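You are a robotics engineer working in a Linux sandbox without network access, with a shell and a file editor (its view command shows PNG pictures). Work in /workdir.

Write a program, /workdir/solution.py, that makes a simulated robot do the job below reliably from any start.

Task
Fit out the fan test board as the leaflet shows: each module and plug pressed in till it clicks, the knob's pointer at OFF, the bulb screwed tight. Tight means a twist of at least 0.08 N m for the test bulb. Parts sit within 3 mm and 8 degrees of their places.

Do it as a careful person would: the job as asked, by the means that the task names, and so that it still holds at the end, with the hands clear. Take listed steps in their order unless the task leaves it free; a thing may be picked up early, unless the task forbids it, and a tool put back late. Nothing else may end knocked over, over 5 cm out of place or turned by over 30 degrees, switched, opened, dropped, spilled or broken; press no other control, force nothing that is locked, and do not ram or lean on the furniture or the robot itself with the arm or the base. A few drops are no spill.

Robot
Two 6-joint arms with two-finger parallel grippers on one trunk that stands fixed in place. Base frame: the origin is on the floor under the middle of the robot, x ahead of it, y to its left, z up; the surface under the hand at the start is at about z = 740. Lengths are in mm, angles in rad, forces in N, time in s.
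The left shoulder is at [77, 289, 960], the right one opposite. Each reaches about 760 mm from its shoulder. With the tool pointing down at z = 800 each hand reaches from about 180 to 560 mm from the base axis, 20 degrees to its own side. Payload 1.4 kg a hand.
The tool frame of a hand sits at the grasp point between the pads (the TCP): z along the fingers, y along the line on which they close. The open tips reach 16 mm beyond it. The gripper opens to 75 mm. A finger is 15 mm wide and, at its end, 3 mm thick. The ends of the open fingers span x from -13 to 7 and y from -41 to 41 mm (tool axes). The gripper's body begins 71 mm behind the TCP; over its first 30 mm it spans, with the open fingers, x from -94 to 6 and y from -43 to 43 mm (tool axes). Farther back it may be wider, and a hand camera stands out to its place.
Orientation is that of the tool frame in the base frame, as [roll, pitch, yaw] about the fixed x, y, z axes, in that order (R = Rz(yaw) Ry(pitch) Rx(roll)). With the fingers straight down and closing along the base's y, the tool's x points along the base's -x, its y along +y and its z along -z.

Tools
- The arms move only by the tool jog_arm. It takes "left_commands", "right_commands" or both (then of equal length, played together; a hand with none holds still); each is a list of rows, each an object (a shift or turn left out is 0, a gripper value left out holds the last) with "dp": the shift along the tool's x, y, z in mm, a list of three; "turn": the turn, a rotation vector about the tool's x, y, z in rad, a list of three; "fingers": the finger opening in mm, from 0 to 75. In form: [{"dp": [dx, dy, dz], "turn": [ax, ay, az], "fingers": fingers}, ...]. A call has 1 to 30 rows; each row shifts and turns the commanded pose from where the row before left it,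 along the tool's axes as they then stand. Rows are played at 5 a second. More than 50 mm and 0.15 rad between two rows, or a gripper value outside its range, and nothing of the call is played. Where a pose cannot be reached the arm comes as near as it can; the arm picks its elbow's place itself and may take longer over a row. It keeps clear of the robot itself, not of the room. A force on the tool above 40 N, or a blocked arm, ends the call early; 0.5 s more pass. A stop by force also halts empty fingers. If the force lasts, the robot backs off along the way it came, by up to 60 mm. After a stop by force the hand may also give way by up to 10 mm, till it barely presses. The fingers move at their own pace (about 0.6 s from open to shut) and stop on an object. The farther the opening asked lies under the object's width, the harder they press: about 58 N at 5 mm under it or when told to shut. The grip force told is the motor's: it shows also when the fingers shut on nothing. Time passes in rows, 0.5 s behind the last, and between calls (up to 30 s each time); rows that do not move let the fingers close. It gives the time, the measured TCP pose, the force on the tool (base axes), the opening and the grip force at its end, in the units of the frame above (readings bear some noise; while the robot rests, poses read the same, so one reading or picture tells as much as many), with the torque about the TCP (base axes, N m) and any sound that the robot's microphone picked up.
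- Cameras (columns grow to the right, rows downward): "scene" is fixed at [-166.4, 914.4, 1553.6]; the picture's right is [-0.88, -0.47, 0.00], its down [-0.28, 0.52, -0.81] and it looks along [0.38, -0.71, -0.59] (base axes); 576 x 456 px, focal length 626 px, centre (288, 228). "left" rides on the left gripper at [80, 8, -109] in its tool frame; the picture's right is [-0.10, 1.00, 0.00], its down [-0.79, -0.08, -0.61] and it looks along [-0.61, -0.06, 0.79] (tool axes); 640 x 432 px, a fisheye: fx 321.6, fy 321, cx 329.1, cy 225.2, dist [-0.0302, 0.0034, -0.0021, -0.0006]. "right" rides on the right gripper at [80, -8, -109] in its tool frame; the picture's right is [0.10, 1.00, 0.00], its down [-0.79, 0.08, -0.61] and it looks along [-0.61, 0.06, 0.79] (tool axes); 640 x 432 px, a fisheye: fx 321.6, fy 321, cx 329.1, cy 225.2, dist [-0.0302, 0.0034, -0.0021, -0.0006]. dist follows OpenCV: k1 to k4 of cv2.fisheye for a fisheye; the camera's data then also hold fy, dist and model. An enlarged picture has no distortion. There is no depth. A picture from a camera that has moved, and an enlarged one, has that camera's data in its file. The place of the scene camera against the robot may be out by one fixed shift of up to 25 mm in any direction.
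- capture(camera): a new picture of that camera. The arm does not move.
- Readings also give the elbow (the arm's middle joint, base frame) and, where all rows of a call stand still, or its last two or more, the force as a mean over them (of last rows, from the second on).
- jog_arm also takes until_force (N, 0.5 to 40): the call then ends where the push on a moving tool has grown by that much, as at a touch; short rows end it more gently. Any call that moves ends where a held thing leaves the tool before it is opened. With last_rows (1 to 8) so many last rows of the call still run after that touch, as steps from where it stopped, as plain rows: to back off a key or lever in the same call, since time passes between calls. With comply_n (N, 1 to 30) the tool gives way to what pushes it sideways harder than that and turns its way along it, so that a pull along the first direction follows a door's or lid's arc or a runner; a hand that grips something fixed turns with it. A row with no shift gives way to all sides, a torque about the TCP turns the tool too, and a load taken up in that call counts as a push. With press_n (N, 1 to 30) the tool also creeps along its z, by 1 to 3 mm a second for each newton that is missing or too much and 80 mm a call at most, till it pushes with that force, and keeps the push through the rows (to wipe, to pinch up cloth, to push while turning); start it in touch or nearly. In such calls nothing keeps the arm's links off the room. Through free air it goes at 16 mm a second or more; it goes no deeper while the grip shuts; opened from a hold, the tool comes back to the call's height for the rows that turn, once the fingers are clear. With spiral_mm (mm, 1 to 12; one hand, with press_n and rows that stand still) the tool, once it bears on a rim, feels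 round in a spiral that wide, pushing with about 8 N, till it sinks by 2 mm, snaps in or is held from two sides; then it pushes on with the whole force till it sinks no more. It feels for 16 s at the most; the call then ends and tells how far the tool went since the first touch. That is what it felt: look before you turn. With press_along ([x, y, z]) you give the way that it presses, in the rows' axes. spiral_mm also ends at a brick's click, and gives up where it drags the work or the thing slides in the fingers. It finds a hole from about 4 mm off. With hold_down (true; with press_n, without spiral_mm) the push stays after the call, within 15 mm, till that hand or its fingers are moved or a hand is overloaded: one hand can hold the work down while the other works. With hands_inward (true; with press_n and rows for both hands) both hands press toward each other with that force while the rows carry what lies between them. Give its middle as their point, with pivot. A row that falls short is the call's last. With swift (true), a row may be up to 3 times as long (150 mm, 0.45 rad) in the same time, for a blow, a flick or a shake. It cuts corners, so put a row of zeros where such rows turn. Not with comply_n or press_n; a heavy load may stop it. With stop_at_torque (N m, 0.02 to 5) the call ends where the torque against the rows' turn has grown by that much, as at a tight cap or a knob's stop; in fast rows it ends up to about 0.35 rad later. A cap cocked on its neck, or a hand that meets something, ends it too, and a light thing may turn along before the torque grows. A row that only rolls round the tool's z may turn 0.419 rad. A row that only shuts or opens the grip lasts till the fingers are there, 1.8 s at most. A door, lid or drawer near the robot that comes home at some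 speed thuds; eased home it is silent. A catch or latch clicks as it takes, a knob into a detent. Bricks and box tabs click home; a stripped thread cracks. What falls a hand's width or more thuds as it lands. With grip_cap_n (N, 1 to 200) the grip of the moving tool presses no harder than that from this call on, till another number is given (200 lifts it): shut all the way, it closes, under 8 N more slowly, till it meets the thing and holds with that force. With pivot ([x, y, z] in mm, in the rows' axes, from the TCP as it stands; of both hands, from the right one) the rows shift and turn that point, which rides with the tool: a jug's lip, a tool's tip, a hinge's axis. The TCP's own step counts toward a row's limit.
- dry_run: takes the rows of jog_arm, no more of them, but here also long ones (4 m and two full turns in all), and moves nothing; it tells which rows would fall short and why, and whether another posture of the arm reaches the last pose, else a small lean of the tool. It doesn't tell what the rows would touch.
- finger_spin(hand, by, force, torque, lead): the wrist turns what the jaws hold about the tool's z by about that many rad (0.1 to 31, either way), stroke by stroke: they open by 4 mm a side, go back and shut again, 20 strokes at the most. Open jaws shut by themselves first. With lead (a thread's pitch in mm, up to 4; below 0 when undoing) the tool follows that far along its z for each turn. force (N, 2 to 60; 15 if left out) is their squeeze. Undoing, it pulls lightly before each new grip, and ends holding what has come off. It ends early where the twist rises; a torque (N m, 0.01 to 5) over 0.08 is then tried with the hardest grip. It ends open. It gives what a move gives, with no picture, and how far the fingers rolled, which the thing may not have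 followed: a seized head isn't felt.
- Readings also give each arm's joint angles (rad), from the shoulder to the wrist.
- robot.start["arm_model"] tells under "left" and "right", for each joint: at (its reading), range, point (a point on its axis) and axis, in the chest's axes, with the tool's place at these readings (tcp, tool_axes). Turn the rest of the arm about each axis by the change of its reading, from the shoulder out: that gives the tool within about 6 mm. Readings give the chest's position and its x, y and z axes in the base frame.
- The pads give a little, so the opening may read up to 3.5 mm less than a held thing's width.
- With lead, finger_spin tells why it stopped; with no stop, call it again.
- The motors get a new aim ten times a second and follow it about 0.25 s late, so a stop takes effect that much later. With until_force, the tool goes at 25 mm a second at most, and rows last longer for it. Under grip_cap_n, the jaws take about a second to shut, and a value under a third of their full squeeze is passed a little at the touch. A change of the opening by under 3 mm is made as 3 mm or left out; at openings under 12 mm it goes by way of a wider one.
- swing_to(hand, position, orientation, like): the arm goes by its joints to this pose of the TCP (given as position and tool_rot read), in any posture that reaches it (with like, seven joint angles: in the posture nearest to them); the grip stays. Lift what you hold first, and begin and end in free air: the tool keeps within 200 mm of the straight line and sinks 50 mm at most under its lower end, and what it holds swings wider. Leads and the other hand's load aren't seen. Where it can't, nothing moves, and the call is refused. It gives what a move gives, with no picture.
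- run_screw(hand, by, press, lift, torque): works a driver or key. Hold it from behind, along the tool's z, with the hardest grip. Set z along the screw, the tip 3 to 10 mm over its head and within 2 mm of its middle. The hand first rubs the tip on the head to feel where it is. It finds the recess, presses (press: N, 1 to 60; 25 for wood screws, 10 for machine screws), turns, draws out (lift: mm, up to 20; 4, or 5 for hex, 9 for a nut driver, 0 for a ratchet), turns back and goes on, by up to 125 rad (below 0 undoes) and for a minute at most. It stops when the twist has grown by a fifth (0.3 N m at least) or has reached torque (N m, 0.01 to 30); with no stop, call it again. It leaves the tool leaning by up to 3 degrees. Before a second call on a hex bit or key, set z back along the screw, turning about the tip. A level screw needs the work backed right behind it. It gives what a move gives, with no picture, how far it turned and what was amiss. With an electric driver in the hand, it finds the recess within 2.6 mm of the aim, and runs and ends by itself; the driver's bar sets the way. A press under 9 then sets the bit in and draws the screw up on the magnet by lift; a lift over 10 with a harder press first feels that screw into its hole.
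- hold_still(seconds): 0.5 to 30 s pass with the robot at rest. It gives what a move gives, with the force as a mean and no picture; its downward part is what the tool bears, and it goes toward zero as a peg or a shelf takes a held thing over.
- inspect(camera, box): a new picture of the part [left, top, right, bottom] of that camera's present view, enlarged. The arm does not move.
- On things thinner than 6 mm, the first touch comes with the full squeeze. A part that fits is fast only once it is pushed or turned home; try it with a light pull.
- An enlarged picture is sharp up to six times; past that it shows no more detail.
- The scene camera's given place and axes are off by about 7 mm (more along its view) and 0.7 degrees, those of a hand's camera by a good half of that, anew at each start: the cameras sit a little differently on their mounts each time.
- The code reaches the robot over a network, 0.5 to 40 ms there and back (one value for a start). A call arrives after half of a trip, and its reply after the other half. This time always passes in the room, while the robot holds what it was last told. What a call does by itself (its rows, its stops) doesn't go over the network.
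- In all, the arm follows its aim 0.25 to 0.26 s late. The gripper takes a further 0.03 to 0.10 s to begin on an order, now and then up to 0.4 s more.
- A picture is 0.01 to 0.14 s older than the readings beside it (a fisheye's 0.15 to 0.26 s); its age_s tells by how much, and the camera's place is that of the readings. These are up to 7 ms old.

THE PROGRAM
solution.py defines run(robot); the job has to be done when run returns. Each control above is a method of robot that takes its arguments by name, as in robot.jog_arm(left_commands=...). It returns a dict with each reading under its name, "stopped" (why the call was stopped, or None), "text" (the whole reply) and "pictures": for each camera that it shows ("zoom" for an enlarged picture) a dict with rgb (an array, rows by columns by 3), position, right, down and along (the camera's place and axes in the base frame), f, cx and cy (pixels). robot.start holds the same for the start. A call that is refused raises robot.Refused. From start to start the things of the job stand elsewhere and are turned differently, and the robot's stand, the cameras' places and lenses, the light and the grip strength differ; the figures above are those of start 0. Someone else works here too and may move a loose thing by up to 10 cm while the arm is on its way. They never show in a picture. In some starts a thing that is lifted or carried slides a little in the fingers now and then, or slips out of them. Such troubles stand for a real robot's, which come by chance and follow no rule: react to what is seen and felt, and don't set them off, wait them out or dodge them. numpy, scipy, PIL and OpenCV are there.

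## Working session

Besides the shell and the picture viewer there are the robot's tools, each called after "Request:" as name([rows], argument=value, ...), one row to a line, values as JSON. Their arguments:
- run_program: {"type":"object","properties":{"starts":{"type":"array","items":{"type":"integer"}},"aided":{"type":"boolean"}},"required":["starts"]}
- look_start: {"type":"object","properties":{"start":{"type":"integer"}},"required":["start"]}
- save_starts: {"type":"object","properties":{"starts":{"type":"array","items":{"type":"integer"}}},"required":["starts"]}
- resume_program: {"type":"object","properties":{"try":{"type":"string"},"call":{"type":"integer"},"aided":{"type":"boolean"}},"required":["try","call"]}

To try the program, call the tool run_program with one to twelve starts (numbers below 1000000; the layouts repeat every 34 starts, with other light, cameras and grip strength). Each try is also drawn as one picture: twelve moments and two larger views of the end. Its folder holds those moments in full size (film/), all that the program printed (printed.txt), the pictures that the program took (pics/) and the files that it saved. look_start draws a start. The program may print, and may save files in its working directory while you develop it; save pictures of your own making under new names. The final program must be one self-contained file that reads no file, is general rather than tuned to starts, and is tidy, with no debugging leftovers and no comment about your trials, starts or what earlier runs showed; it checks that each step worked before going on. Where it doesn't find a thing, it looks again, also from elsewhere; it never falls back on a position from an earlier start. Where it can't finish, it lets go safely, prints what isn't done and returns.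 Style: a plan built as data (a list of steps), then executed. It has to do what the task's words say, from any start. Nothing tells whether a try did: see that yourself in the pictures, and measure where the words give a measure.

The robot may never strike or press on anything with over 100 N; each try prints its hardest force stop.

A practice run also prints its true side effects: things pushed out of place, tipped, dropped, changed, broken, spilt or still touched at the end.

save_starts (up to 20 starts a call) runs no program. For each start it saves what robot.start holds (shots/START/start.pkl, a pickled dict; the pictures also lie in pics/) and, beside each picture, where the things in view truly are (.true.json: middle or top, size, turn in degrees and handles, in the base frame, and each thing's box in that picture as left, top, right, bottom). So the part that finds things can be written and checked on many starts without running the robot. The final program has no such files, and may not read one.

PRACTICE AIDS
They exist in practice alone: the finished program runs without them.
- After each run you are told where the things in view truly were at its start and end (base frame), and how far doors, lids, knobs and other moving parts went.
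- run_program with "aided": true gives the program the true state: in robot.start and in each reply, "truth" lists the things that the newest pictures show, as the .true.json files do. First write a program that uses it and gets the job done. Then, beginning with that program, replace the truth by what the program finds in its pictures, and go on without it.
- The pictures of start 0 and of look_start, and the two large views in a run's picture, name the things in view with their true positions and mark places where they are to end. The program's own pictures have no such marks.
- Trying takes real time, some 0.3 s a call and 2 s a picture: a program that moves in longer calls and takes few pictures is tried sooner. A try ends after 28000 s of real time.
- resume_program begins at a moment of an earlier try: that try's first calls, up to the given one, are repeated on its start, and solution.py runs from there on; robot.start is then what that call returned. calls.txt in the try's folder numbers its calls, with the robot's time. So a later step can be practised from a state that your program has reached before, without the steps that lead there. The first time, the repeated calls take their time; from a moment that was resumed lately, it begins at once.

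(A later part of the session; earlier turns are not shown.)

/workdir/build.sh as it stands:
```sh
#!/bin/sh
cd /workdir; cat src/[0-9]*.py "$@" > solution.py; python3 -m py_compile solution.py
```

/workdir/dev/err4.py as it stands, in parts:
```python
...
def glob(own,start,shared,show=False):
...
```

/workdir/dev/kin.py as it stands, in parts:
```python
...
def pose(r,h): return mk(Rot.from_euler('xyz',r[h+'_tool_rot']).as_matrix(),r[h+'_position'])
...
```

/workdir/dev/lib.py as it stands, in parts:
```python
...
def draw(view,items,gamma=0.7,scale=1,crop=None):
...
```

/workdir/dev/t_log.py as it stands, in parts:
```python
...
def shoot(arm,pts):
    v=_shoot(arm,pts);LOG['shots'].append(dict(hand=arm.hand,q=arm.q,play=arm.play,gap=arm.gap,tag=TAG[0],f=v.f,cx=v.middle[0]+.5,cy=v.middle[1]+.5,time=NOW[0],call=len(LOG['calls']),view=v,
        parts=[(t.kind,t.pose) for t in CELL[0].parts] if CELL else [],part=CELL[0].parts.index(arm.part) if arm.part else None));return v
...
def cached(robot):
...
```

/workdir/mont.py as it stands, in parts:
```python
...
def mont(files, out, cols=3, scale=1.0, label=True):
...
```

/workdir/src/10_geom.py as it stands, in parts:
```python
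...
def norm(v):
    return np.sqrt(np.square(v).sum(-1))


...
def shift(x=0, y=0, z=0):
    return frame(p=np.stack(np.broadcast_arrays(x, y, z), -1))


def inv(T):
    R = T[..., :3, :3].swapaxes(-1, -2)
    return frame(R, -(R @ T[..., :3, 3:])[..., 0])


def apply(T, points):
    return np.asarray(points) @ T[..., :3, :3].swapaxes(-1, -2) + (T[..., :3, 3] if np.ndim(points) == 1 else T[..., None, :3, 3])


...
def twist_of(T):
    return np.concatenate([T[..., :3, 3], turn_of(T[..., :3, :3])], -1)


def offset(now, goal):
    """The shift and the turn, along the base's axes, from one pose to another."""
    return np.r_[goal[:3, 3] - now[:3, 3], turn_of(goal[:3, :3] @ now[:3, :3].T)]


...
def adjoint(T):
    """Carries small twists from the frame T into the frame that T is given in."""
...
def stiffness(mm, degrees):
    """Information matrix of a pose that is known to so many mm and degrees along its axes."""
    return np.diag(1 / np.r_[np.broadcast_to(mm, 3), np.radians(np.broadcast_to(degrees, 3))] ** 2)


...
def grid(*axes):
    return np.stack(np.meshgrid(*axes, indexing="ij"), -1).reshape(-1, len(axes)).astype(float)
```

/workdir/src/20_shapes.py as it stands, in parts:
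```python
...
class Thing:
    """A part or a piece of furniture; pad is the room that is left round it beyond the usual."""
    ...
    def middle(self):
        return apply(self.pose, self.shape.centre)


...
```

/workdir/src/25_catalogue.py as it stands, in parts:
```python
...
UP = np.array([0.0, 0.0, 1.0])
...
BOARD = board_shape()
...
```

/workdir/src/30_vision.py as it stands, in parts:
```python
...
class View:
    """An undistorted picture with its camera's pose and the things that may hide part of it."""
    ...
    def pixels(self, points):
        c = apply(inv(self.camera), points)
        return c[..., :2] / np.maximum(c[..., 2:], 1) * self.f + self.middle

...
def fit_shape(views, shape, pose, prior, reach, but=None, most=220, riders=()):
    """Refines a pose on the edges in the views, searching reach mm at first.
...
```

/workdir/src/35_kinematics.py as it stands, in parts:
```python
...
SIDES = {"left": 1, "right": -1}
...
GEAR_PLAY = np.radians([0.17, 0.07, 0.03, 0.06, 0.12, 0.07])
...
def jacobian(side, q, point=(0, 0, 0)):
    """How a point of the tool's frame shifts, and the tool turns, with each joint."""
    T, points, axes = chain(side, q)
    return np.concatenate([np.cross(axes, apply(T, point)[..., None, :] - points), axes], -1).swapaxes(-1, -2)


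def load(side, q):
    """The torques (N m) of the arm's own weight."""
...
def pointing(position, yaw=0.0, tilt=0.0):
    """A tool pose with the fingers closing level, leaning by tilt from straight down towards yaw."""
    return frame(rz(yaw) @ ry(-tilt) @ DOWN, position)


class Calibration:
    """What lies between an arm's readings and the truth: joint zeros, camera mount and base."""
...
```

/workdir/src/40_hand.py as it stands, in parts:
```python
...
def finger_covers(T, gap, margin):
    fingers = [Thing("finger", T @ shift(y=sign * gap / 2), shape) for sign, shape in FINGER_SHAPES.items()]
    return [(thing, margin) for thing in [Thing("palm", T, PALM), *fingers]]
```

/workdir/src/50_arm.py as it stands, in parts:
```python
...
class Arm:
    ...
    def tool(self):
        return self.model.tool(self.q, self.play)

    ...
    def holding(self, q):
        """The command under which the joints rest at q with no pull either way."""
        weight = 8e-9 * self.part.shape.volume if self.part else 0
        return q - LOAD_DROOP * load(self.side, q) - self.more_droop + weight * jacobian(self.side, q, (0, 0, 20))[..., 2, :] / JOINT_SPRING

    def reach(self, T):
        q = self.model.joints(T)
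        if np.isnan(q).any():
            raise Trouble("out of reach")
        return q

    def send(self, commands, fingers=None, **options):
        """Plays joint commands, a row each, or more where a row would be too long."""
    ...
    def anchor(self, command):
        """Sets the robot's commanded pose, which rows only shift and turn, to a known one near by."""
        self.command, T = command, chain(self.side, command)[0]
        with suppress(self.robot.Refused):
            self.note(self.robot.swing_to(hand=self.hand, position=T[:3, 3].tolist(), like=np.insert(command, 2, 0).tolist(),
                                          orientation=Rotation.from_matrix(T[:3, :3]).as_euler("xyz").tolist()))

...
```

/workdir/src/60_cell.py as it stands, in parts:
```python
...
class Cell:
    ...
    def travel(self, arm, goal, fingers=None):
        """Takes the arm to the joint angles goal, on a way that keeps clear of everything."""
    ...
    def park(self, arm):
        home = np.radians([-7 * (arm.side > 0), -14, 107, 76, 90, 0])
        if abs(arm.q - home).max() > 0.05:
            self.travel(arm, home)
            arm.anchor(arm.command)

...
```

View /workdir/runs/014_start8/film.png

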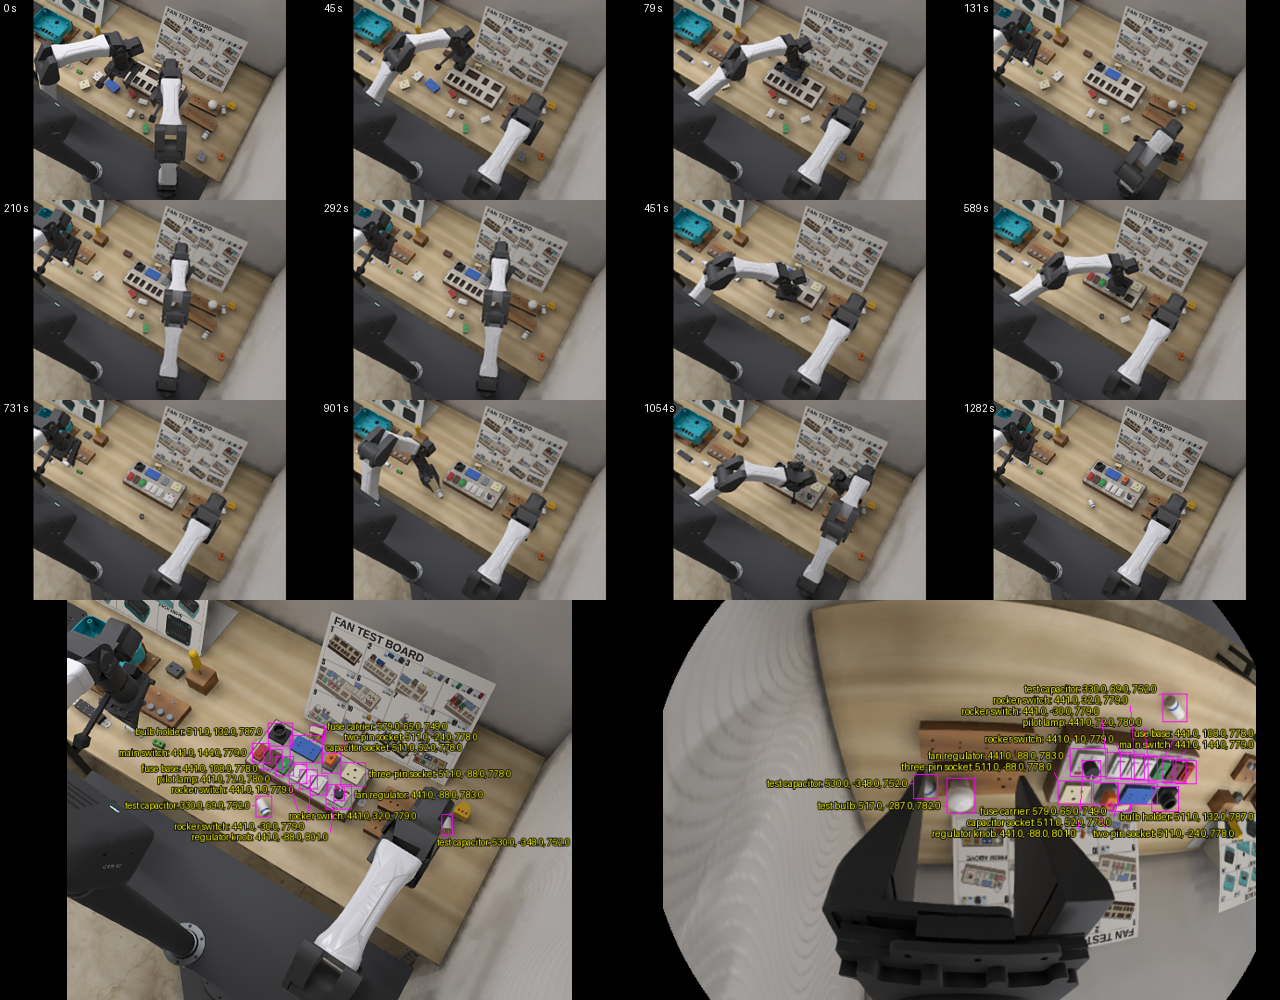

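```bash
cd /workdir && awk '$1>=640 && $1<=660 || $1>=795 && $1<=806 || $1>=1160 && $1<=1176 || $1>=62 && $1<=111' runs/014_start8/printed.txt | cut -c1-130; cat > dev/j2.py <<'EOF'
from dev.lib import *
L=pickle.load(open(sys.argv[1]+'/log.pkl','rb'));D=np.degrees
for a,b in zip(sys.argv[2::2],sys.argv[3::2]):
  prev={};first=True
  for n,c in enumerate(L['calls']):
    h=c['hand'];r=c['reply'];q=c['q'];cmd=c['cmd']
    if float(a)<=r['time_s']<=float(b) and h in prev and len(cmd):
        if first: print('q',D(q).round(),'load',load(SIDES[h],q)[1:4]);first=False
        f=lambda x:' '.join('%5.2f'%v for v in D(x))
        print('%4.0f'%r['time_s'],h[0],len(cmd),'moved',f(q-prev[h]),'| lead',f(cmd[-2 if len(cmd)>1 else -1]-q),'| rest',f(cmd[-1]-q))
    prev[h]=q
EOF
python3 -m dev.j2 runs/014_start8 220 238 648 655
```

```text
  66 at grip [-1.27 -0.13  0.5   0.47  0.01 -0.14] 60.0 44.0
  69 held 0.90 shown 0.82 [-1.47 -0.86 -0.25 -0.12 -0.13 -0.02]
  76 reg 0.80 [-0.2   0.86 -0.55  0.28 -0.02  0.18]
  76 held 0.86 shown 0.82 [-0.03  0.17  0.24 -0.2   0.16 -0.06]
  76 seen [-2.36 -0.76 15.66  0.34  0.02  0.21]
  83 settled 1.9 [-0.66  0.59 -0.47  0.49 -0.34  0.01]
  83 reg 0.77 [-0.32  0.44 -0.42  0.35  0.04 -0.02]
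  83 held 0.81 shown 0.82 [-0.12  0.16 -0.18 -0.26 -0.41  0.  ]
  83 seen [-1.15  0.29 -0.28  0.16 -0.53 -0.13]
  88 settled 2.9 [ 1.   -0.51 -0.23  0.03 -0.95  0.12]
  88 reg 0.77 [ 0.18  0.27 -0.44  0.28 -0.01 -0.12]
  88 held 0.74 shown 0.81 [-0.27  0.13 -0.79 -0.14 -0.9  -0.24]
  88 seen [ 1.55 -0.88  0.7  -0.95 -1.08  0.29]
  92 settled 0.5 [ 0.05  0.08  0.45 -0.75 -0.8   0.02]
  92 reg 0.77 [-0.12  0.5  -0.12  0.29  0.01 -0.11]
  92 held 0.83 shown 0.81 [ 0.19 -0.11  0.74  0.09  0.77  0.11]
  92 seen [-0.38  0.33 -0.01  0.03 -0.72 -0.1 ]
  98 settled 2.4 [ 0.83 -0.77  1.57 -0.3  -1.12 -0.07]
  98 reg 0.78 [ 0.52 -0.1   0.55  0.06 -0.11 -0.09]
  98 held 0.88 shown 0.82 [ 0.15 -0.15  0.21  0.22  0.38  0.04]
  98 seen [ 1.6  -1.77  2.44 -0.15 -1.03 -0.16]
  99 settled 0.9 [-0.16 -0.31  1.11  0.21 -0.6   0.23]
  99 reg 0.77 [-0.33  0.51 -0.17  0.27  0.02  0.01]
  99 held 0.82 shown 0.82 [-0.08  0.12 -0.18 -0.15 -0.32  0.05]
  99 seen [-0.99  0.71  0.2   0.11 -0.62  0.32]
 102 settled 0.9 [ 0.3   0.07  0.64 -0.03 -0.91 -0.31]
 104 landed [ 0.06  0.36 -5.26 -0.08 -0.99 -0.31]
 107 F 8 [-0.38  0.76 -0.59  0.25 -0.38 -0.23] [-0.3, -0.2, 6.1] []
 108 F 14 [-1.18  1.23 -2.83  0.38 -0.15 -0.22] [0.1, -0.2, 10.5] []
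 109 F 20 [-2.11  1.79 -5.24  0.51  0.11 -0.22] [-2.0, 1.2, 16.8] ['snap']
 110 reg 0.82 [-0.15  0.37  0.51  0.1   0.12  0.03]
 110 held 0.94 shown 0.66 [-0.32 -0.16  0.45  0.2  -0.09 -0.01]
 110 home [ 0.2  -0.59 -0.58 -0.04 -0.14 -0.24] ['snap']
 644 settled 1.7 [-0.59 -0.16  0.9  -0.17 -0.04  0.06]
 644 reg 0.80 [ 0.17  0.57 -0.15  0.09 -0.04  0.11]
 644 held 0.54 shown 0.88 [ 0.12  0.14 -0.18 -0.02  0.11  0.05]
 644 seen [-1.01 -0.29  1.11 -0.2   0.05  0.09]
 648 settled 1.0 [-0.23  0.35 -0.22 -0.12 -0.03  0.09]
 650 landed [-0.03  0.36 -3.01  0.06 -0.27  0.09]
 653 F 8 [-0.95 -0.46  8.28 -0.13 -0.01  0.09] [0.8, 0.6, 9.1] []
 654 F 14 [-1.48 -1.04  1.47 -0.32  0.23  0.08] [1.8, 1.6, 13.6] []
 655 F 20 [-1.61 -1.27 -4.08 -0.35  0.27  0.08] [0.0, 1.5, 20.0] ['snap']
 656 reg 0.83 [ 0.05  0.76  0.91 -0.05 -0.08  0.  ]
 656 held 0.71 shown 0.51 [-10.13  -0.32   2.     0.16 -14.99  -0.1 ]
 656 home [ 0.36 10.14 -0.57 14.77 -0.28 -0.17] ['snap']
 660 ===== 10 fan regulator
 660 fan regulator left cost 0.9 22@72 > 22@0 True
 796 settled 1.0 [-0.12 -0.34 -0.22 -0.64 -0.63  0.02]
 798 landed [ 0.28 -0.22 -3.79 -0.55 -0.75  0.02]
 800 F 8 [-1.55  1.23 -0.07  0.12  0.1  -0.12] [-2.4, -2.3, 6.1] []
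 801 F 14 [-2.79  1.66 -2.38  0.27  0.48 -0.12] [-4.1, -2.6, 11.4] []
 802 F 20 [-3.14  1.71 -4.13  0.29  0.59 -0.13] [-0.4, -1.4, 17.6] ['snap']
 804 reg 0.76 [ 0.53 -0.29  0.84 -0.05  0.07 -0.05]
 804 held 0.56 shown 0.41 [ 3.85 -0.1  -2.57  0.08  6.16  0.55]
 804 home [ 1.17 -3.54  2.39 -5.76 -1.98 -0.71] ['snap']
1160 reg 0.74 [ 0.91 -1.34  0.24  0.16 -0.02 -0.14]
1160 held 0.64 shown 0.80 [-0.17  0.04  0.07 -0.08 -0.5   0.21]
1160 seen [ 0.49 -2.38 -0.47 -0.15 -0.05 -0.37]
1164 settled 0.9 [ 0.1   0.31  1.17  0.65 -0.06  0.11]
1164 reg 0.73 [ 0.75 -1.96  0.27 -0.1  -0.04 -0.27]
1164 held 0.72 shown 0.79 [ 0.16 -0.01 -0.1   0.14  0.47  0.01]
1164 seen [ 0.31 -0.73  0.52 -0.08 -0.18 -0.13]
1165 settled 0.8 [-0.27  0.21  0.98  0.22 -0.05 -0.01]
1167 landed [ 0.47  0.46 -0.75  0.39 -0.46 -0.01]
1168 leaned [ 0.1  -1.42 -3.26 -0.14 -0.38 -0.18]
1171 F 8 [-0.5  -2.15  3.54 -0.43  0.08 -0.25] [-2.1, -1.3, 8.7] []
1172 F 14 [-2.13 -3.27 -0.57 -0.78  0.65 -0.29] [-3.3, -1.6, 12.7] []
1173 F 20 [-3.5  -4.7  -5.98 -1.22  1.04 -0.37] [-0.9, -0.9, 18.9] ['snap']
1175 reg 0.72 [ 0.82 -0.55  0.66  0.16 -0.16 -0.12]
1175 held 0.65 shown 0.44 [-2.62 -0.15  2.75  0.23  3.94 -0.28]
1175 home [-0.09  4.53  0.07 -3.87 -0.32  0.05] ['snap']
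q [26. 53. 62. 50. 97. 23.] load [12.61  5.59  0.34]
 221 r 4 moved  0.00  0.09 -0.12  0.12 -0.40  0.00 | lead -0.03 -0.58 -0.10  1.24 -1.26 -0.89 | rest -0.03 -0.58 -0.10 -0.08  0.05 -0.06
 222 r 4 moved -0.00 -0.00  0.00  0.29  0.19 -0.23 | lead -0.03 -0.48 -0.23  1.07  1.41 -0.77 | rest -0.03 -0.48 -0.22 -0.28  0.11  0.16
 224 r 4 moved -0.00 -0.01 -0.01 -0.01 -0.10  0.32 | lead -0.03 -0.48 -0.21 -1.78  0.12  0.89 | rest -0.03 -0.48 -0.21 -0.45  0.13  0.16
 225 r 4 moved -0.06  0.02 -0.10 -0.00 -0.00  0.18 | lead  0.03 -0.50 -0.12 -1.95  0.02  0.78 | rest  0.03 -0.50 -0.12 -0.49  0.03  0.02
 227 r 6 moved -0.00  0.27  0.61 -1.33  0.01  0.02 | lead  0.19  1.81  1.33 -2.09  0.07  0.04 | rest  0.14 -0.21  0.28 -0.72  0.05 -0.02
 228 r 3 moved  0.18  0.05  0.04  0.02  0.10  0.01 | lead -0.05  1.73  1.08  0.09  0.08 -0.07 | rest -0.05  1.73  1.08  0.09  0.08 -0.07
 228 r 1 moved -0.12 -0.06 -0.05 -0.02 -0.11 -0.02 | lead  0.09 -0.42 -0.18 -0.28  0.13  0.07 | rest  0.09 -0.42 -0.18 -0.28  0.13  0.07
 230 r 5 moved  0.07 -0.06 -0.99  0.95  0.03  0.03 | lead -0.05 -2.73 -0.97  1.18  0.01 -0.08 | rest -0.02 -0.80  0.08 -0.20  0.03 -0.04
 232 r 5 moved  0.02 -0.05  0.87 -0.22 -0.01 -0.31 | lead  0.02 -2.72  1.07 -1.69 -0.05 -0.60 | rest -0.02 -0.77  0.02 -0.44  0.02  0.03
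 233 r 4 moved -0.09 -0.77  0.03  0.02 -0.08  0.00 | lead  0.06 -2.21 -0.23  1.27 -1.38 -0.79 | rest  0.06  0.05 -0.23 -0.17 -0.05 -0.04
 234 r 4 moved -0.02  0.62 -0.01  0.00  0.06 -0.21 | lead -0.01  1.79 -0.19 -0.29 -0.06 -0.70 | rest -0.01 -0.46 -0.19 -0.29 -0.09  0.16
 236 r 6 moved  0.01  0.32  0.04 -1.00 -0.01 -0.02 | lead  0.11  1.61  1.65 -1.98  0.07  0.20 | rest  0.08 -0.42  0.58 -0.56  0.05  0.16
 237 r 3 moved  0.11  0.06  0.06  0.07  0.00  0.00 | lead -0.04  1.70  1.12  0.18  0.17  0.08 | rest -0.04  1.70  1.12  0.18  0.17  0.08
q [ 38.  53.  63.  60.  84. -54.] load [12.3   5.34  0.09]
 648 r 4 moved -0.06  0.01  0.00  0.17 -0.29 -0.39 | lead  0.04 -0.36 -0.20  1.41 -1.19 -0.72 | rest  0.04 -0.36 -0.20 -0.06  0.13  0.05
 650 r 6 moved  0.09  0.01  1.39 -1.77  0.20  0.09 | lead  0.04  2.13  0.29 -1.14 -0.05  0.04 | rest -0.02  0.07 -0.68  0.28 -0.05 -0.02
 652 r 6 moved -0.04  0.22  0.11 -0.30  0.01  0.02 | lead -0.23  2.65  1.42 -2.85 -0.81  0.12 | rest -0.06  0.57  0.46 -1.43 -0.17 -0.02
 653 r 3 moved  0.03  0.15  0.16 -0.12 -0.09 -0.03 | lead -0.09  3.16  1.63 -1.75 -0.45 -0.07 | rest -0.09  3.16  1.63 -1.75 -0.45 -0.07
 654 r 3 moved  0.08  0.60  0.31 -0.70 -0.02  0.02 | lead -0.17  4.61  2.32 -1.37 -0.71 -0.14 | rest -0.17  4.61  2.32 -1.37 -0.71 -0.14
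```

```bash
cd /workdir && cat > dev/v1.py <<'EOF'
from dev.lib import *
def load_run(run):
    L=pickle.load(open(run+'/log.pkl','rb'));files=sorted(glob.glob(run+'/pics/*_zoom.png'));L['files']=files;return L
def getview(L,n):
    m=L['shots'][n];f=L['files'][n];j=dict(rgb=np.ascontiguousarray(cv2.imread(f)[...,::-1]),f=m['f'],cx=m['cx'],cy=m['cy'])
    model=Calibration(SIDES[m['hand']],L['errors'][m['hand']]);tool=m['camera']@inv(model.mount)
    return View(j,m['camera'],finger_covers(tool,m['gap'],1.),(1,1,1)),m
if __name__=='__main__':
    L=load_run(sys.argv[1]);ims=[];kind=sys.argv[2]
    for t in sys.argv[3:]:
      for n,m in enumerate(L['shots']):
        if abs(m['time']-float(t))<.6:
            v,m=getview(L,n);things=[Thing(*p) for p in m['parts']];c=[p for p in things if p.kind.startswith(kind)]
            part=min(c,key=lambda p:-p.middle[2]);v.covers=[(p,.4) for p in things]
            f=fit_shape([v],part.shape,part.pose,stiffness(2,3),3,but=part)
            near=[(p.shape,p.pose,(0,255,0),p) for p in things if norm(p.middle-part.middle)<45 and p is not part]
            uv=v.pixels(f.pose[:3,3]+12*UP);r=38*v.f/norm(part.middle-v.eye);M=np.array([[200/r,0,200-uv[0]*200/r],[0,200/r,200-uv[1]*200/r]])
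            raw=draw(v,[]);im=draw(v,[(part.shape,f.pose,(0,0,255),part)]+near)
            ims+=[cv2.warpAffine(x,M,(400,400),flags=cv2.INTER_CUBIC)[::-1,::-1] for x in (raw,im)];print(n,m['hand'],v.size,'%.2f'%f.score)
    mont([np.ascontiguousarray(i) for i in ims],'tmp/m.png',4)
EOF
cat mont.py | head -20; python3 -m dev.v1 runs/014_start8 "three-pin p" 1231; cp tmp/m.png tmp/m2.png; awk '$1>=985 && $1<=1024' runs/014_start8/printed.txt | cut -c1-110
```

```text
import sys, cv2, numpy as np
def mont(files, out, cols=3, scale=1.0, label=True):
    ims=[cv2.imread(f) if isinstance(f,str) else f for f in files]
    h=max(i.shape[0] for i in ims); w=max(i.shape[1] for i in ims)
    rows=(len(ims)+cols-1)//cols
    M=np.zeros((rows*h,cols*w,3),np.uint8)
    for k,i in enumerate(ims):
        r,c=divmod(k,cols); M[r*h:r*h+i.shape[0],c*w:c*w+i.shape[1]]=i
        if label and isinstance(files[k],str):
            cv2.putText(M,files[k][-34:],(c*w+3,r*h+14),0,0.45,(0,255,255),1)
    if scale!=1: M=cv2.resize(M,None,fx=scale,fy=scale,interpolation=cv2.INTER_AREA if scale<1 else cv2.INTER_CUBIC)
    cv2.imwrite(out,M)
if __name__=='__main__':
    mont(sys.argv[4:],sys.argv[1],int(sys.argv[2]),float(sys.argv[3]))
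191 right [640 640] 0.15
192 left [640 640] 0.19
 990 watch 1.80 [-0.   -0.98  0.22] [-0.86 -0.45  0.25] 340.00704733853325
 990 reg 0.77 [-0.25 -0.44 -0.49  0.04  0.03  0.03]
 990 reg 0.72 [ 0.4  -0.76 -0.06  0.11 -0.04  0.  ]
 990 held 0.66 shown 0.75 [-0.17  0.15  0.69  0.23  1.82  0.68]
 990 seen [-0.3  -0.81 17.22 -0.44  2.1  -0.51]
 994 settled 0.8 [ 0.27  0.14  0.25 -0.92  0.88 -0.1 ]
 994 reg 0.77 [ 0.42  0.89 -0.7  -0.08  0.11  0.09]
 994 reg 0.72 [ 0.28 -0.39 -0.07  0.11 -0.08 -0.01]
 994 held 0.68 shown 0.74 [-0.08 -0.04 -0.04  0.6   0.55  0.09]
 994 seen [ 0.84  1.51 -0.19 -1.52  1.3  -0.6 ]
 998 settled 0.7 [ 0.24 -0.05 -0.98 -0.68 -0.32 -0.04]
 998 reg 0.74 [-0.4  -0.75 -0.6  -0.02 -0.09 -0.07]
 998 reg 0.71 [ 0.34 -0.48  0.01  0.13 -0.1   0.02]
 998 held 0.69 shown 0.75 [ 0.01  0.03  0.02 -0.1  -0.22 -0.04]
 998 seen [-0.29 -2.   -0.39 -0.49 -0.69 -0.1 ]
1002 settled 0.7 [-0.24  0.13  0.57  0.22 -0.76 -0.1 ]
1002 reg 0.75 [-0.51 -0.47 -0.57  0.05 -0.07 -0.06]
1002 reg 0.71 [ 0.38 -0.42  0.09  0.12 -0.11  0.02]
1002 held 0.69 shown 0.75 [-0.02  0.11  0.02 -0.57 -0.06  0.01]
1002 seen [-0.42  0.56  0.64  0.56 -0.64  0.4 ]
1008 settled 1.8 [-0.6   0.63  0.66  0.95 -0.34 -0.05]
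1010 landed [ 1.55 -0.89 -0.08  0.43 -1.02 -0.02]
1011 leaned [ 0.72 -2.04 -2.17  0.13 -0.68 -0.21]
1013 reg 0.76 [-0.35 -0.72  0.55 -0.04 -0.15 -0.04]
1013 reg 0.72 [ 0.48 -0.13  0.26  0.1  -0.13  0.03]
1013 held 0.69 shown 0.75 [ 0.   -0.09  0.    0.17  0.14 -0.08]
1013 seen [ 1.19 -0.87  2.19  0.27 -0.89 -0.11]
1018 settled 1.9 [-0.42  0.66  0.51  0.05 -0.14  0.08]
1020 landed [ 1.57 -1.23  1.19 -0.35 -0.54  0.07]
1021 leaned [ 0.38 -2.21 -0.85 -0.61 -0.11 -0.16]
1024 reg 0.75 [ 0.94  0.69  0.43 -0.02 -0.11  0.14]
1024 reg 0.71 [ 0.6  -0.35  0.48  0.11 -0.16  0.07]
1024 held 0.69 shown 0.74 [-0.07  0.07  0.   -0.14  0.29 -0.12]
1024 seen [ 1.45  1.19  2.35 -0.35  0.03  0.38]
```

View /workdir/tmp/m2.png

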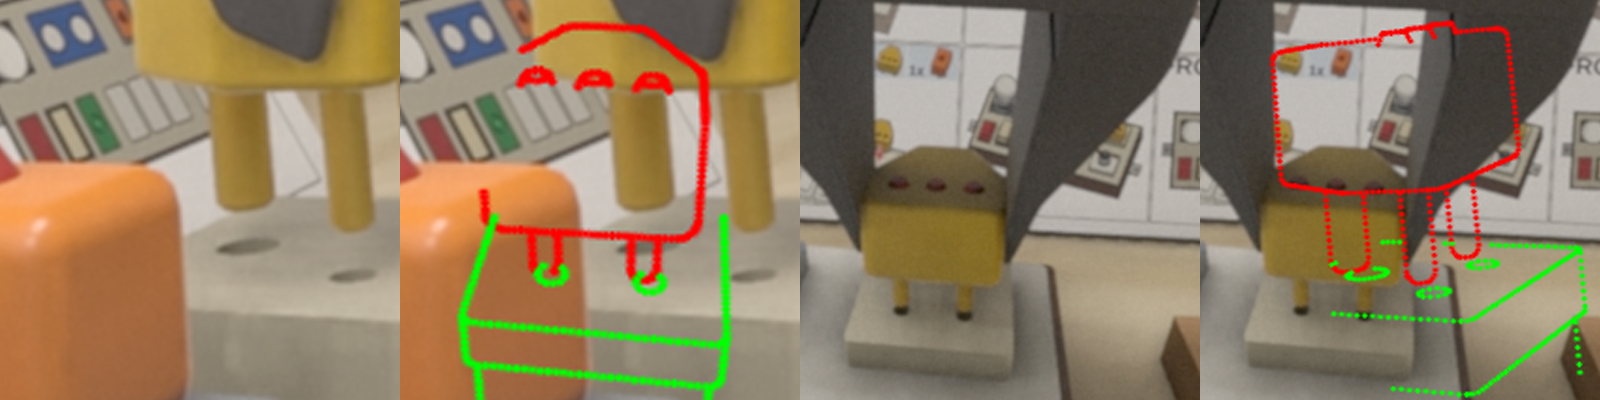

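```bash
cd /workdir && ls runs/014_start8/pics | wc -l; ls runs/014_start8/pics | sed -n '1,4p;380,390p'; python3 -c "
import pickle;from dev.lib import *
L=pickle.load(open('runs/014_start8/log.pkl','rb'));print(len(L['shots']),len(glob.glob('runs/014_start8/pics/*_zoom.png')))"; tail -5 runs/014_start8/calls.txt; du -sh runs; df -h /workdir | tail -1
```

```text
402
000_left.json
000_left.png
000_right.json
000_right.png
938_zoom.png
941_zoom.json
941_zoom.png
946_zoom.json
946_zoom.png
955_zoom.json
955_zoom.png
963_zoom.json
963_zoom.png
964_zoom.json
964_zoom.png
198 198
943 1273.0 s jog_arm
944 1277.2 s jog_arm
945 1277.9 s swing_to
946 1281.7 s jog_arm
947 1282.4 s swing_to
989M	runs
/dev/vda        252G  2.5G   79G   4% /
```

```bash
cd /workdir && sed -i "s|files=sorted(glob.glob(run+'/pics/\*_zoom.png'))|files=sorted(glob.glob(run+'/pics/*_zoom.png'),key=lambda f:int(f.split('/')[-1].split('_')[0]))|" dev/v1.py dev/lib.py && python3 -m dev.v1 runs/014_start8 "three-pin p" 1231; cp tmp/m.png tmp/m2.png; python3 -m dev.v1 runs/014_start8 capacitor 1002; python3 mont.py tmp/m.png 1 1 tmp/m2.png tmp/m.png
```

```text
191 right [640 640] 0.70
192 left [640 640] 0.65
150 left [640 640] 0.69
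151 right [640 640] 0.44
```

View /workdir/tmp/m.png

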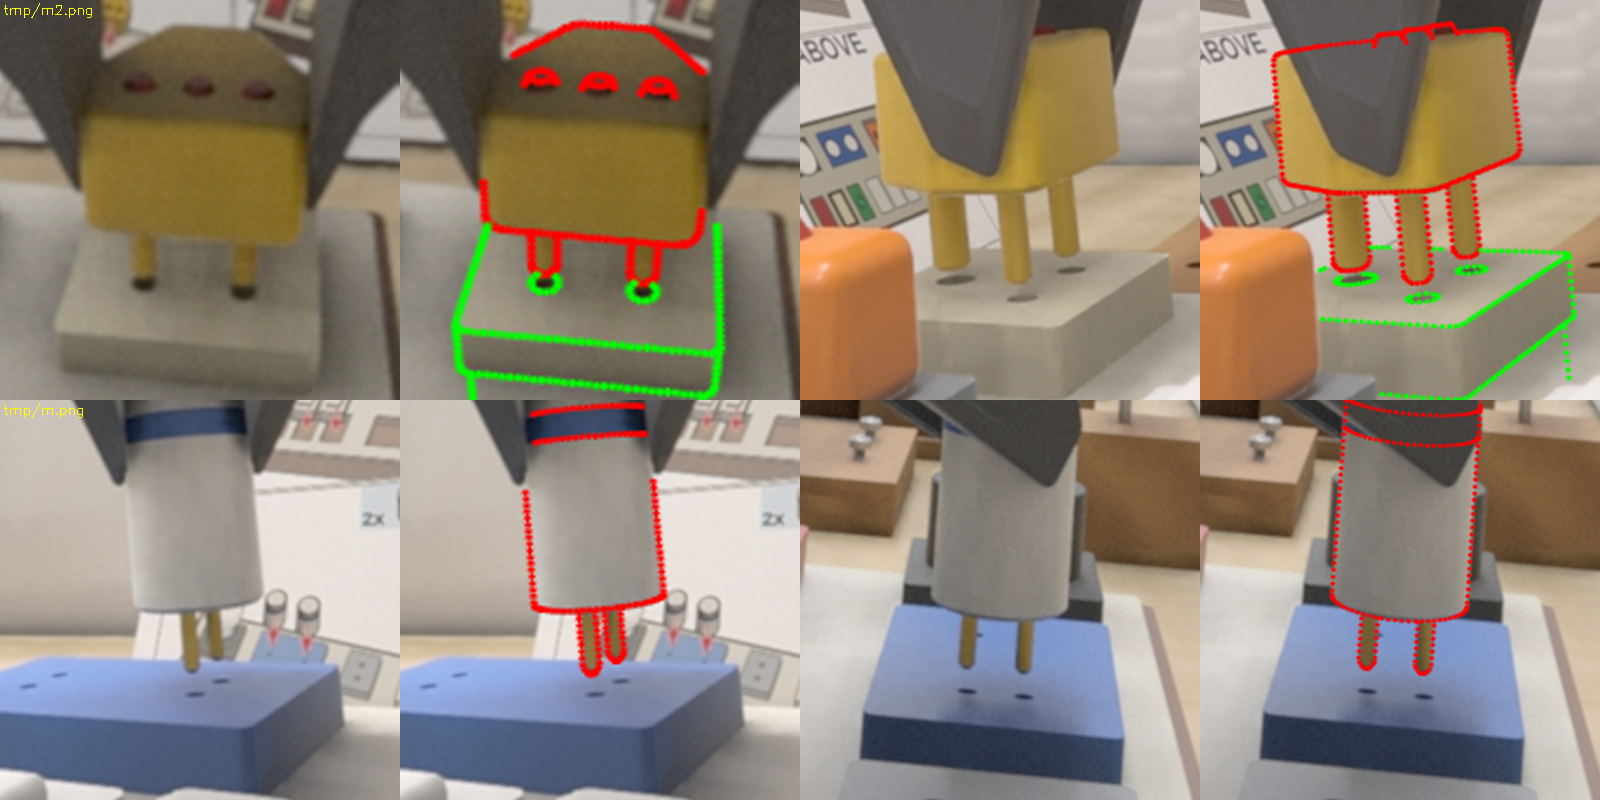

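```bash
cd /workdir && cat > dev/j3.py <<'EOF'
from dev.v1 import *
L=load_run(sys.argv[1]);D=np.degrees;rows=[];prev={}
for n,m in enumerate(L['shots']):
    h=m['hand'];model=Calibration(SIDES[h],L['errors'][h]);T=model.tool(m['q'],m['play']);R=m['camera']@inv(model.mount)
    if m['part'] is None or abs(T-R).max()<1e-6: continue
    P=shift(z=30);off=offset(T@P,R@P);J=jacobian(SIDES[h],m['q']+model.errors[:6],(0,0,30))
    if h in prev and m['time']-prev[h][0]['time']<9:
        p,o=prev[h];dq=m['q']-p['q']
        cs=[c for c in L['calls'][p['call']:m['call']] if c['hand']==h]
        if abs(dq).max()<.05:
            W=np.r_[1,1,1,150,150,150];e=np.linalg.lstsq(np.vstack([J*W[:,None],np.eye(6)*[60,400,400,100,100,100]]),np.r_[(off-o)*W,np.zeros(6)],rcond=None)[0]
            rows.append((m['time'],dq,m['play']-p['play'],e,off-o,J))
    prev[h]=m,off
f=lambda x:' '.join('%5.2f'%v for v in x);k=[0,3,4,5]
for t,dq,dp,e,d,J in rows[::2]: print('%4.0f'%t,'dq',f(D(dq)[k]),'| dplay',f(dp[k]),'| err',f(D(e)[k]),'|',f(d[:3]))
A=np.vstack([r[5][:3]*r[2]*GEAR_PLAY for r in rows]);b=np.concatenate([r[4][:3] for r in rows]);x=np.linalg.lstsq(A,b,rcond=None)[0];print('play factor',1+x,'rms',b.std(),(b-A@x).std())
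EOF
python3 -m dev.j3 runs/014_start8
```

```text
  31 dq  0.04 -0.17  0.22  0.19 | dplay -0.25  0.00  0.41 -1.45 | err -0.02 -0.00  0.01  0.06 |  0.16  0.06  0.33
  92 dq -0.04  0.49 -0.01 -0.28 | dplay  0.25 -2.00  0.08  0.00 | err -0.01  0.08 -0.00  0.00 | -0.32  0.24  0.31
  99 dq  0.14  0.49  0.40  0.52 | dplay -0.82 -2.00 -2.00 -2.00 | err -0.02  0.15  0.09  0.05 | -0.93  1.03 -1.12
 230 dq  0.07 -0.39 -0.08  0.54 | dplay -0.38  0.00  0.70 -2.00 | err -0.02 -0.04 -0.02  0.06 |  0.38  0.15  0.48
 245 dq  0.13  1.08  0.05  0.75 | dplay -0.77  0.00 -0.40 -2.00 | err -0.00 -0.01 -0.01  0.06 | -0.08  0.05 -0.15
 258 dq  0.00  0.66 -0.21  0.27 | dplay -0.01  0.07 -0.12 -1.66 | err -0.01 -0.01 -0.02  0.07 |  0.11  0.13  0.27
 268 dq -0.02  0.01  0.01  0.12 | dplay  0.12  0.00  1.84  1.23 | err  0.03 -0.01 -0.08 -0.07 | -0.11  0.45  0.27
 388 dq  0.11  0.16 -0.39  0.16 | dplay -0.65  0.00 -0.02 -0.02 | err -0.02 -0.01  0.01 -0.02 |  0.18  0.10  0.17
 465 dq -0.07  0.22  0.06 -0.33 | dplay  0.43 -2.00  1.10  1.94 | err  0.02  0.08 -0.03 -0.08 | -0.21 -0.09  1.01
 494 dq -0.04 -0.11  0.32 -0.16 | dplay  0.25 -2.00 -1.77  2.00 | err -0.02  0.06  0.14 -0.06 |  0.19  0.74  0.37
 509 dq  0.05  0.92  0.02 -0.01 | dplay -0.39  0.00 -0.18  0.13 | err  0.01  0.02  0.01  0.02 | -0.11  0.02  0.09
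 519 dq  0.02 -0.02  0.61 -0.07 | dplay -0.13  0.00 -1.20 -0.52 | err -0.02  0.01  0.16 -0.04 |  0.36  0.65 -0.15
 569 dq -0.83 -0.23 -0.89 -0.10 | dplay  2.00  2.00  2.00  1.35 | err -0.27 -0.06 -0.09 -0.05 |  1.52  1.37 -0.13
 576 dq -0.02 -0.27  0.90  0.40 | dplay  0.13  2.00 -2.00 -2.00 | err -0.03 -0.07  0.08  0.01 |  0.66  0.11  0.10
 584 dq  0.02 -0.47  0.43 -0.01 | dplay -0.11  1.93 -2.00  0.19 | err -0.04 -0.09  0.13 -0.00 |  0.92  0.20  0.14
 644 dq  0.04  1.80 -0.22 -0.32 | dplay -0.22  0.00  2.00  1.05 | err -0.00  0.04 -0.07 -0.05 | -0.28  0.01  0.04
 701 dq  0.11  1.62  0.30  0.40 | dplay -0.62 -0.65 -1.24  0.00 | err -0.01  0.08  0.11 -0.01 |  0.14  0.56  0.72
 712 dq  0.04  0.11  0.62 -0.16 | dplay -0.21  1.70 -2.00  2.00 | err -0.01 -0.05  0.11 -0.13 |  0.65  0.10  0.41
 764 dq -0.10 -0.72 -0.11  0.29 | dplay  0.61  0.00  0.36  0.27 | err  0.01  0.02 -0.00 -0.02 |  0.02  0.13  0.39
 790 dq -0.03  0.18  0.59 -0.08 | dplay  0.26 -0.08  0.00  0.00 | err -0.01  0.08 -0.02  0.05 | -0.50 -0.26 -0.12
1002 dq -0.02  0.29  0.52 -0.38 | dplay  0.17 -2.00  0.00  0.22 | err -0.01  0.05  0.03 -0.01 | -0.12  0.30  0.06
1031 dq  0.16  0.50  0.51  1.33 | dplay -1.02  0.02  0.00  0.00 | err -0.01  0.02 -0.08 -0.01 | -0.22  0.08 -1.11
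1051 dq  0.21  0.17 -0.11 -0.01 | dplay -0.39 -1.93  0.00 -0.12 | err  0.03  0.16  0.04 -0.02 | -0.72  0.42 -0.22
1063 dq  0.03  0.22  0.59  0.39 | dplay -0.09  0.00 -1.94  0.28 | err -0.02  0.01  0.11 -0.01 |  0.17  0.43  0.49
1087 dq -0.45  0.52 -0.88 -0.40 | dplay  1.36  0.00  1.89  2.00 | err -0.16  0.07 -0.17 -0.06 |  0.26  1.23 -0.99
1160 dq -0.37 -0.69 -0.48 -0.00 | dplay  1.20  0.00  0.10  0.07 | err -0.30 -0.04 -0.07  0.03 |  1.85 -1.99  0.99
1231 dq -0.01  0.66 -0.01  0.59 | dplay  0.08  0.00  0.10  0.08 | err -0.01  0.05 -0.01  0.02 | -0.21 -0.18  0.01
play factor [0.37 0.14 0.16 0.08 0.18 1.32] rms 0.7095301959434513 0.46214059652940037
```

```bash
cd /workdir && cat > dev/t_x4.py <<'EOF'


D=np.degrees
def main(robot):
    cell=cached(robot)
    for a in cell.arms: a.anchor(a.holding(a.q))
    for a in cell.arms[::-1]: cell.park(a)
    arm=cell.arms[0]
    q0=arm.reach(pointing(apply(cell.board,[-70,0,90]),0,.17))
    cell.travel(arm,q0,40);print('q',D(q0),'load',load(1,q0))
    pts=apply(cell.board,grid([-150,10],[-70,70],[0]))
    for j,s in ((4,1),(0,.5),(3,1.1)):
        arm.send([arm.holding(arm.q)]*2);c0=arm.command.copy();r0=arm.q.copy();first=None;print('joint',j+1)
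        for d in (0,.15,.4,.8,1.2,1.6,2.,1.4,1.1,.9,.75,.6,.45,.3,.1,-.2,-.6,-1.,-1.4,-.8,-.5,-.3,-.1,.2,1.9,.7,-1.3,0):
            c=c0.copy();c[j]+=np.radians(d*s);arm.send([c,c]);arm.play=np.zeros(6)
            v=arm.shoot(pts);A=adjoint(inv(v.camera)@cell.board);f=fit_shape([v],BOARD,cell.board,A.T@stiffness(1.5,.3)@A,3,most=900)
            seen=inv(v.camera)@f.pose
            if first is None: first=seen;cam=v.camera
            def res(x):
                q=r0.copy();q[j]+=x;return twist_of(inv(seen)@inv(arm.model.tool(q)@arm.model.mount)@cam@first)
            a=res(0);b=(res(1e-4)-a)/1e-4;x=-(b@f.information@a)/(b@f.information@b)
            print('cmd %5.2f read %5.2f link %5.2f  read-link %5.2f  cmd-link %5.2f'%(d*s,D(arm.q-r0)[j],D(x),D(arm.q-r0)[j]-D(x),d*s-D(x)),' others',np.delete(D(arm.q-r0),j))
EOF
./build.sh dev/t_log.py dev/t_x4.py
```

```text
(no output)
```

Request:
run_program(starts=[8])

```text
start 8: the program ran to its end; ended at 96 s after 178 calls; force stops 0; side effects: none; picture: runs/015_start8/film.png
truly, at the start (base frame, mm): bulb holder middle [456.0, 224.0, 763.0], turned 103.0 degrees; capacitor socket middle [357.0, 203.0, 753.0], turned -102.0 degrees; two-pin socket middle [277.0, -361.0, 753.0], turned 97.0 degrees; three-pin socket middle [286.0, 327.0, 753.0], turned -37.0 degrees; main switch middle [372.0, 90.0, 755.0], turned -26.0 degrees; fuse base middle [558.0, 245.0, 753.0], turned 1.0 degrees; pilot lamp middle [253.0, -69.0, 756.0], turned -62.0 degrees; rocker switch middle [281.0, 36.0, 755.0], turned -87.0 degrees; rocker switch middle [343.0, -125.0, 755.0], turned 53.0 degrees; rocker switch middle [363.0, 18.0, 755.0], turned -167.0 degrees; fan regulator middle [361.0, 300.0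, 759.0], turned -8.0 degrees; test bulb middle [517.0, -287.0, 782.0], turned -87.0 degrees; fuse carrier middle [579.0, 65.0, 749.0], turned -169.0 degrees; regulator knob middle [298.0, -15.0, 749.0], turned 157.0 degrees; test capacitor middle [372.0, -329.0, 752.0], turned -165.0 degrees; test capacitor middle [534.0, -349.0, 752.0], turned 118.0 degrees
truly, at the end (base frame, mm): bulb holder middle [456.0, 224.0, 763.0], turned 103.0 degrees; capacitor socket middle [357.0, 203.0, 753.0], turned -102.0 degrees; two-pin socket middle [277.0, -361.0, 753.0], turned 97.0 degrees; three-pin socket middle [286.0, 327.0, 753.0], turned -37.0 degrees; main switch middle [372.0, 90.0, 755.0], turned -26.0 degrees; fuse base middle [558.0, 245.0, 753.0], turned 1.0 degrees; pilot lamp middle [253.0, -69.0, 756.0], turned -62.0 degrees; rocker switch middle [281.0, 36.0, 755.0], turned -87.0 degrees; rocker switch middle [343.0, -125.0, 755.0], turned 53.0 degrees; rocker switch middle [363.0, 18.0, 755.0], turned -167.0 degrees; fan regulator middle [361.0, 300.0, 759.0], turned -8.0 degrees; test bulb middle [517.0, -287.0, 782.0], turned -87.0 degrees; fuse carrier middle [579.0, 65.0, 749.0], turned -169.0 degrees; regulator knob middle [298.0, -15.0, 749.0], turned 157.0 degrees; test capacitor middle [372.0, -329.0, 752.0], turned -165.0 degrees; test capacitor middle [534.0, -349.0, 752.0], turned 118.0 degrees
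d-link  0.02  cmd-link  1.33  others [ 0.06 -0.05  0.06  0.02  0.02]
cmd  1.76 read  0.33 link  0.24  read-link  0.10  cmd-link  1.52  others [ 0.08 -0.06 -0.01  0.05  0.03]
cmd  2.20 read  0.39 link  0.37  read-link  0.03  cmd-link  1.83  others [ 0.09 -0.07  0.04  0.07  0.  ]
cmd  1.54 read  0.51 link  0.48  read-link  0.04  cmd-link  1.06  others [ 0.06 -0.03 -0.01  0.02  0.01]
cmd  1.21 read  0.50 link  0.47  read-link  0.03  cmd-link  0.74  others [ 0.08 -0.07  0.04  0.06  0.02]
cmd  0.99 read  0.50 link  0.47  read-link  0.03  cmd-link  0.52  others [ 0.1  -0.02 -0.02  0.06  0.  ]
cmd  0.83 read  0.50 link  0.46  read-link  0.05  cmd-link  0.37  others [ 0.08 -0.02 -0.02  0.06  0.01]
cmd  0.66 read  0.42 link  0.45  read-link -0.03  cmd-link  0.21  others [-0.   -0.05  0.01 -0.02 -0.01]
cmd  0.50 read  0.42 link  0.45  read-link -0.02  cmd-link  0.05  others [-0.01 -0.06  0.01 -0.01 -0.02]
cmd  0.33 read  0.42 link  0.44  read-link -0.02  cmd-link -0.11  others [ 0.06 -0.07  0.01  0.07  0.02]
cmd  0.11 read  0.42 link  0.43  read-link -0.01  cmd-link -0.32  others [ 0.06 -0.03 -0.01  0.07  0.02]
cmd -0.22 read  0.41 link  0.42  read-link -0.00  cmd-link -0.64  others [ 0.05 -0.07 -0.    0.    0.02]
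cmd -0.66 read  0.02 link  0.10  read-link -0.08  cmd-link -0.76  others [ 0.07 -0.07  0.    0.05  0.02]
cmd -1.10 read  0.01 link  0.02  read-link -0.01  cmd-link -1.12  others [ 0.08 -0.03 -0.01  0.05  0.02]
cmd -1.54 read -0.00 link -0.01  read-link  0.01  cmd-link -1.53  others [ 0.09 -0.04 -0.02  0.05  0.03]
cmd -0.88 read -0.08 link -0.15  read-link  0.07  cmd-link -0.73  others [ 0.07 -0.05 -0.04  0.01  0.02]
cmd -0.55 read -0.07 link -0.16  read-link  0.09  cmd-link -0.39  others [-0.02 -0.08 -0.03  0.01  0.03]
cmd -0.33 read -0.07 link -0.15  read-link  0.09  cmd-link -0.18  others [ 0.04 -0.08 -0.03  0.02  0.04]
cmd -0.11 read -0.07 link -0.15  read-link  0.08  cmd-link  0.04  others [ 0.07 -0.08 -0.02  0.06  0.02]
cmd  0.22 read -0.05 link -0.14  read-link  0.09  cmd-link  0.36  others [-0.02 -0.07 -0.01  0.02  0.03]
cmd  2.09 read  1.02 link  0.72  read-link  0.30  cmd-link  1.37  others [ 0.05 -0.08 -0.03  0.06  0.03]
cmd  0.77 read  1.02 link  0.91  read-link  0.11  cmd-link -0.14  others [ 0.08 -0.08 -0.03  0.06  0.01]
cmd -1.43 read -0.01 link  0.05  read-link -0.06  cmd-link -1.48  others [ 0.04 -0.08 -0.03  0.05  0.04]
cmd  0.00 read -0.01 link -0.14  read-link  0.13  cmd-link  0.14  others [-0.04 -0.08 -0.02 -0.    0.02]
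cpu 3.905489897
```

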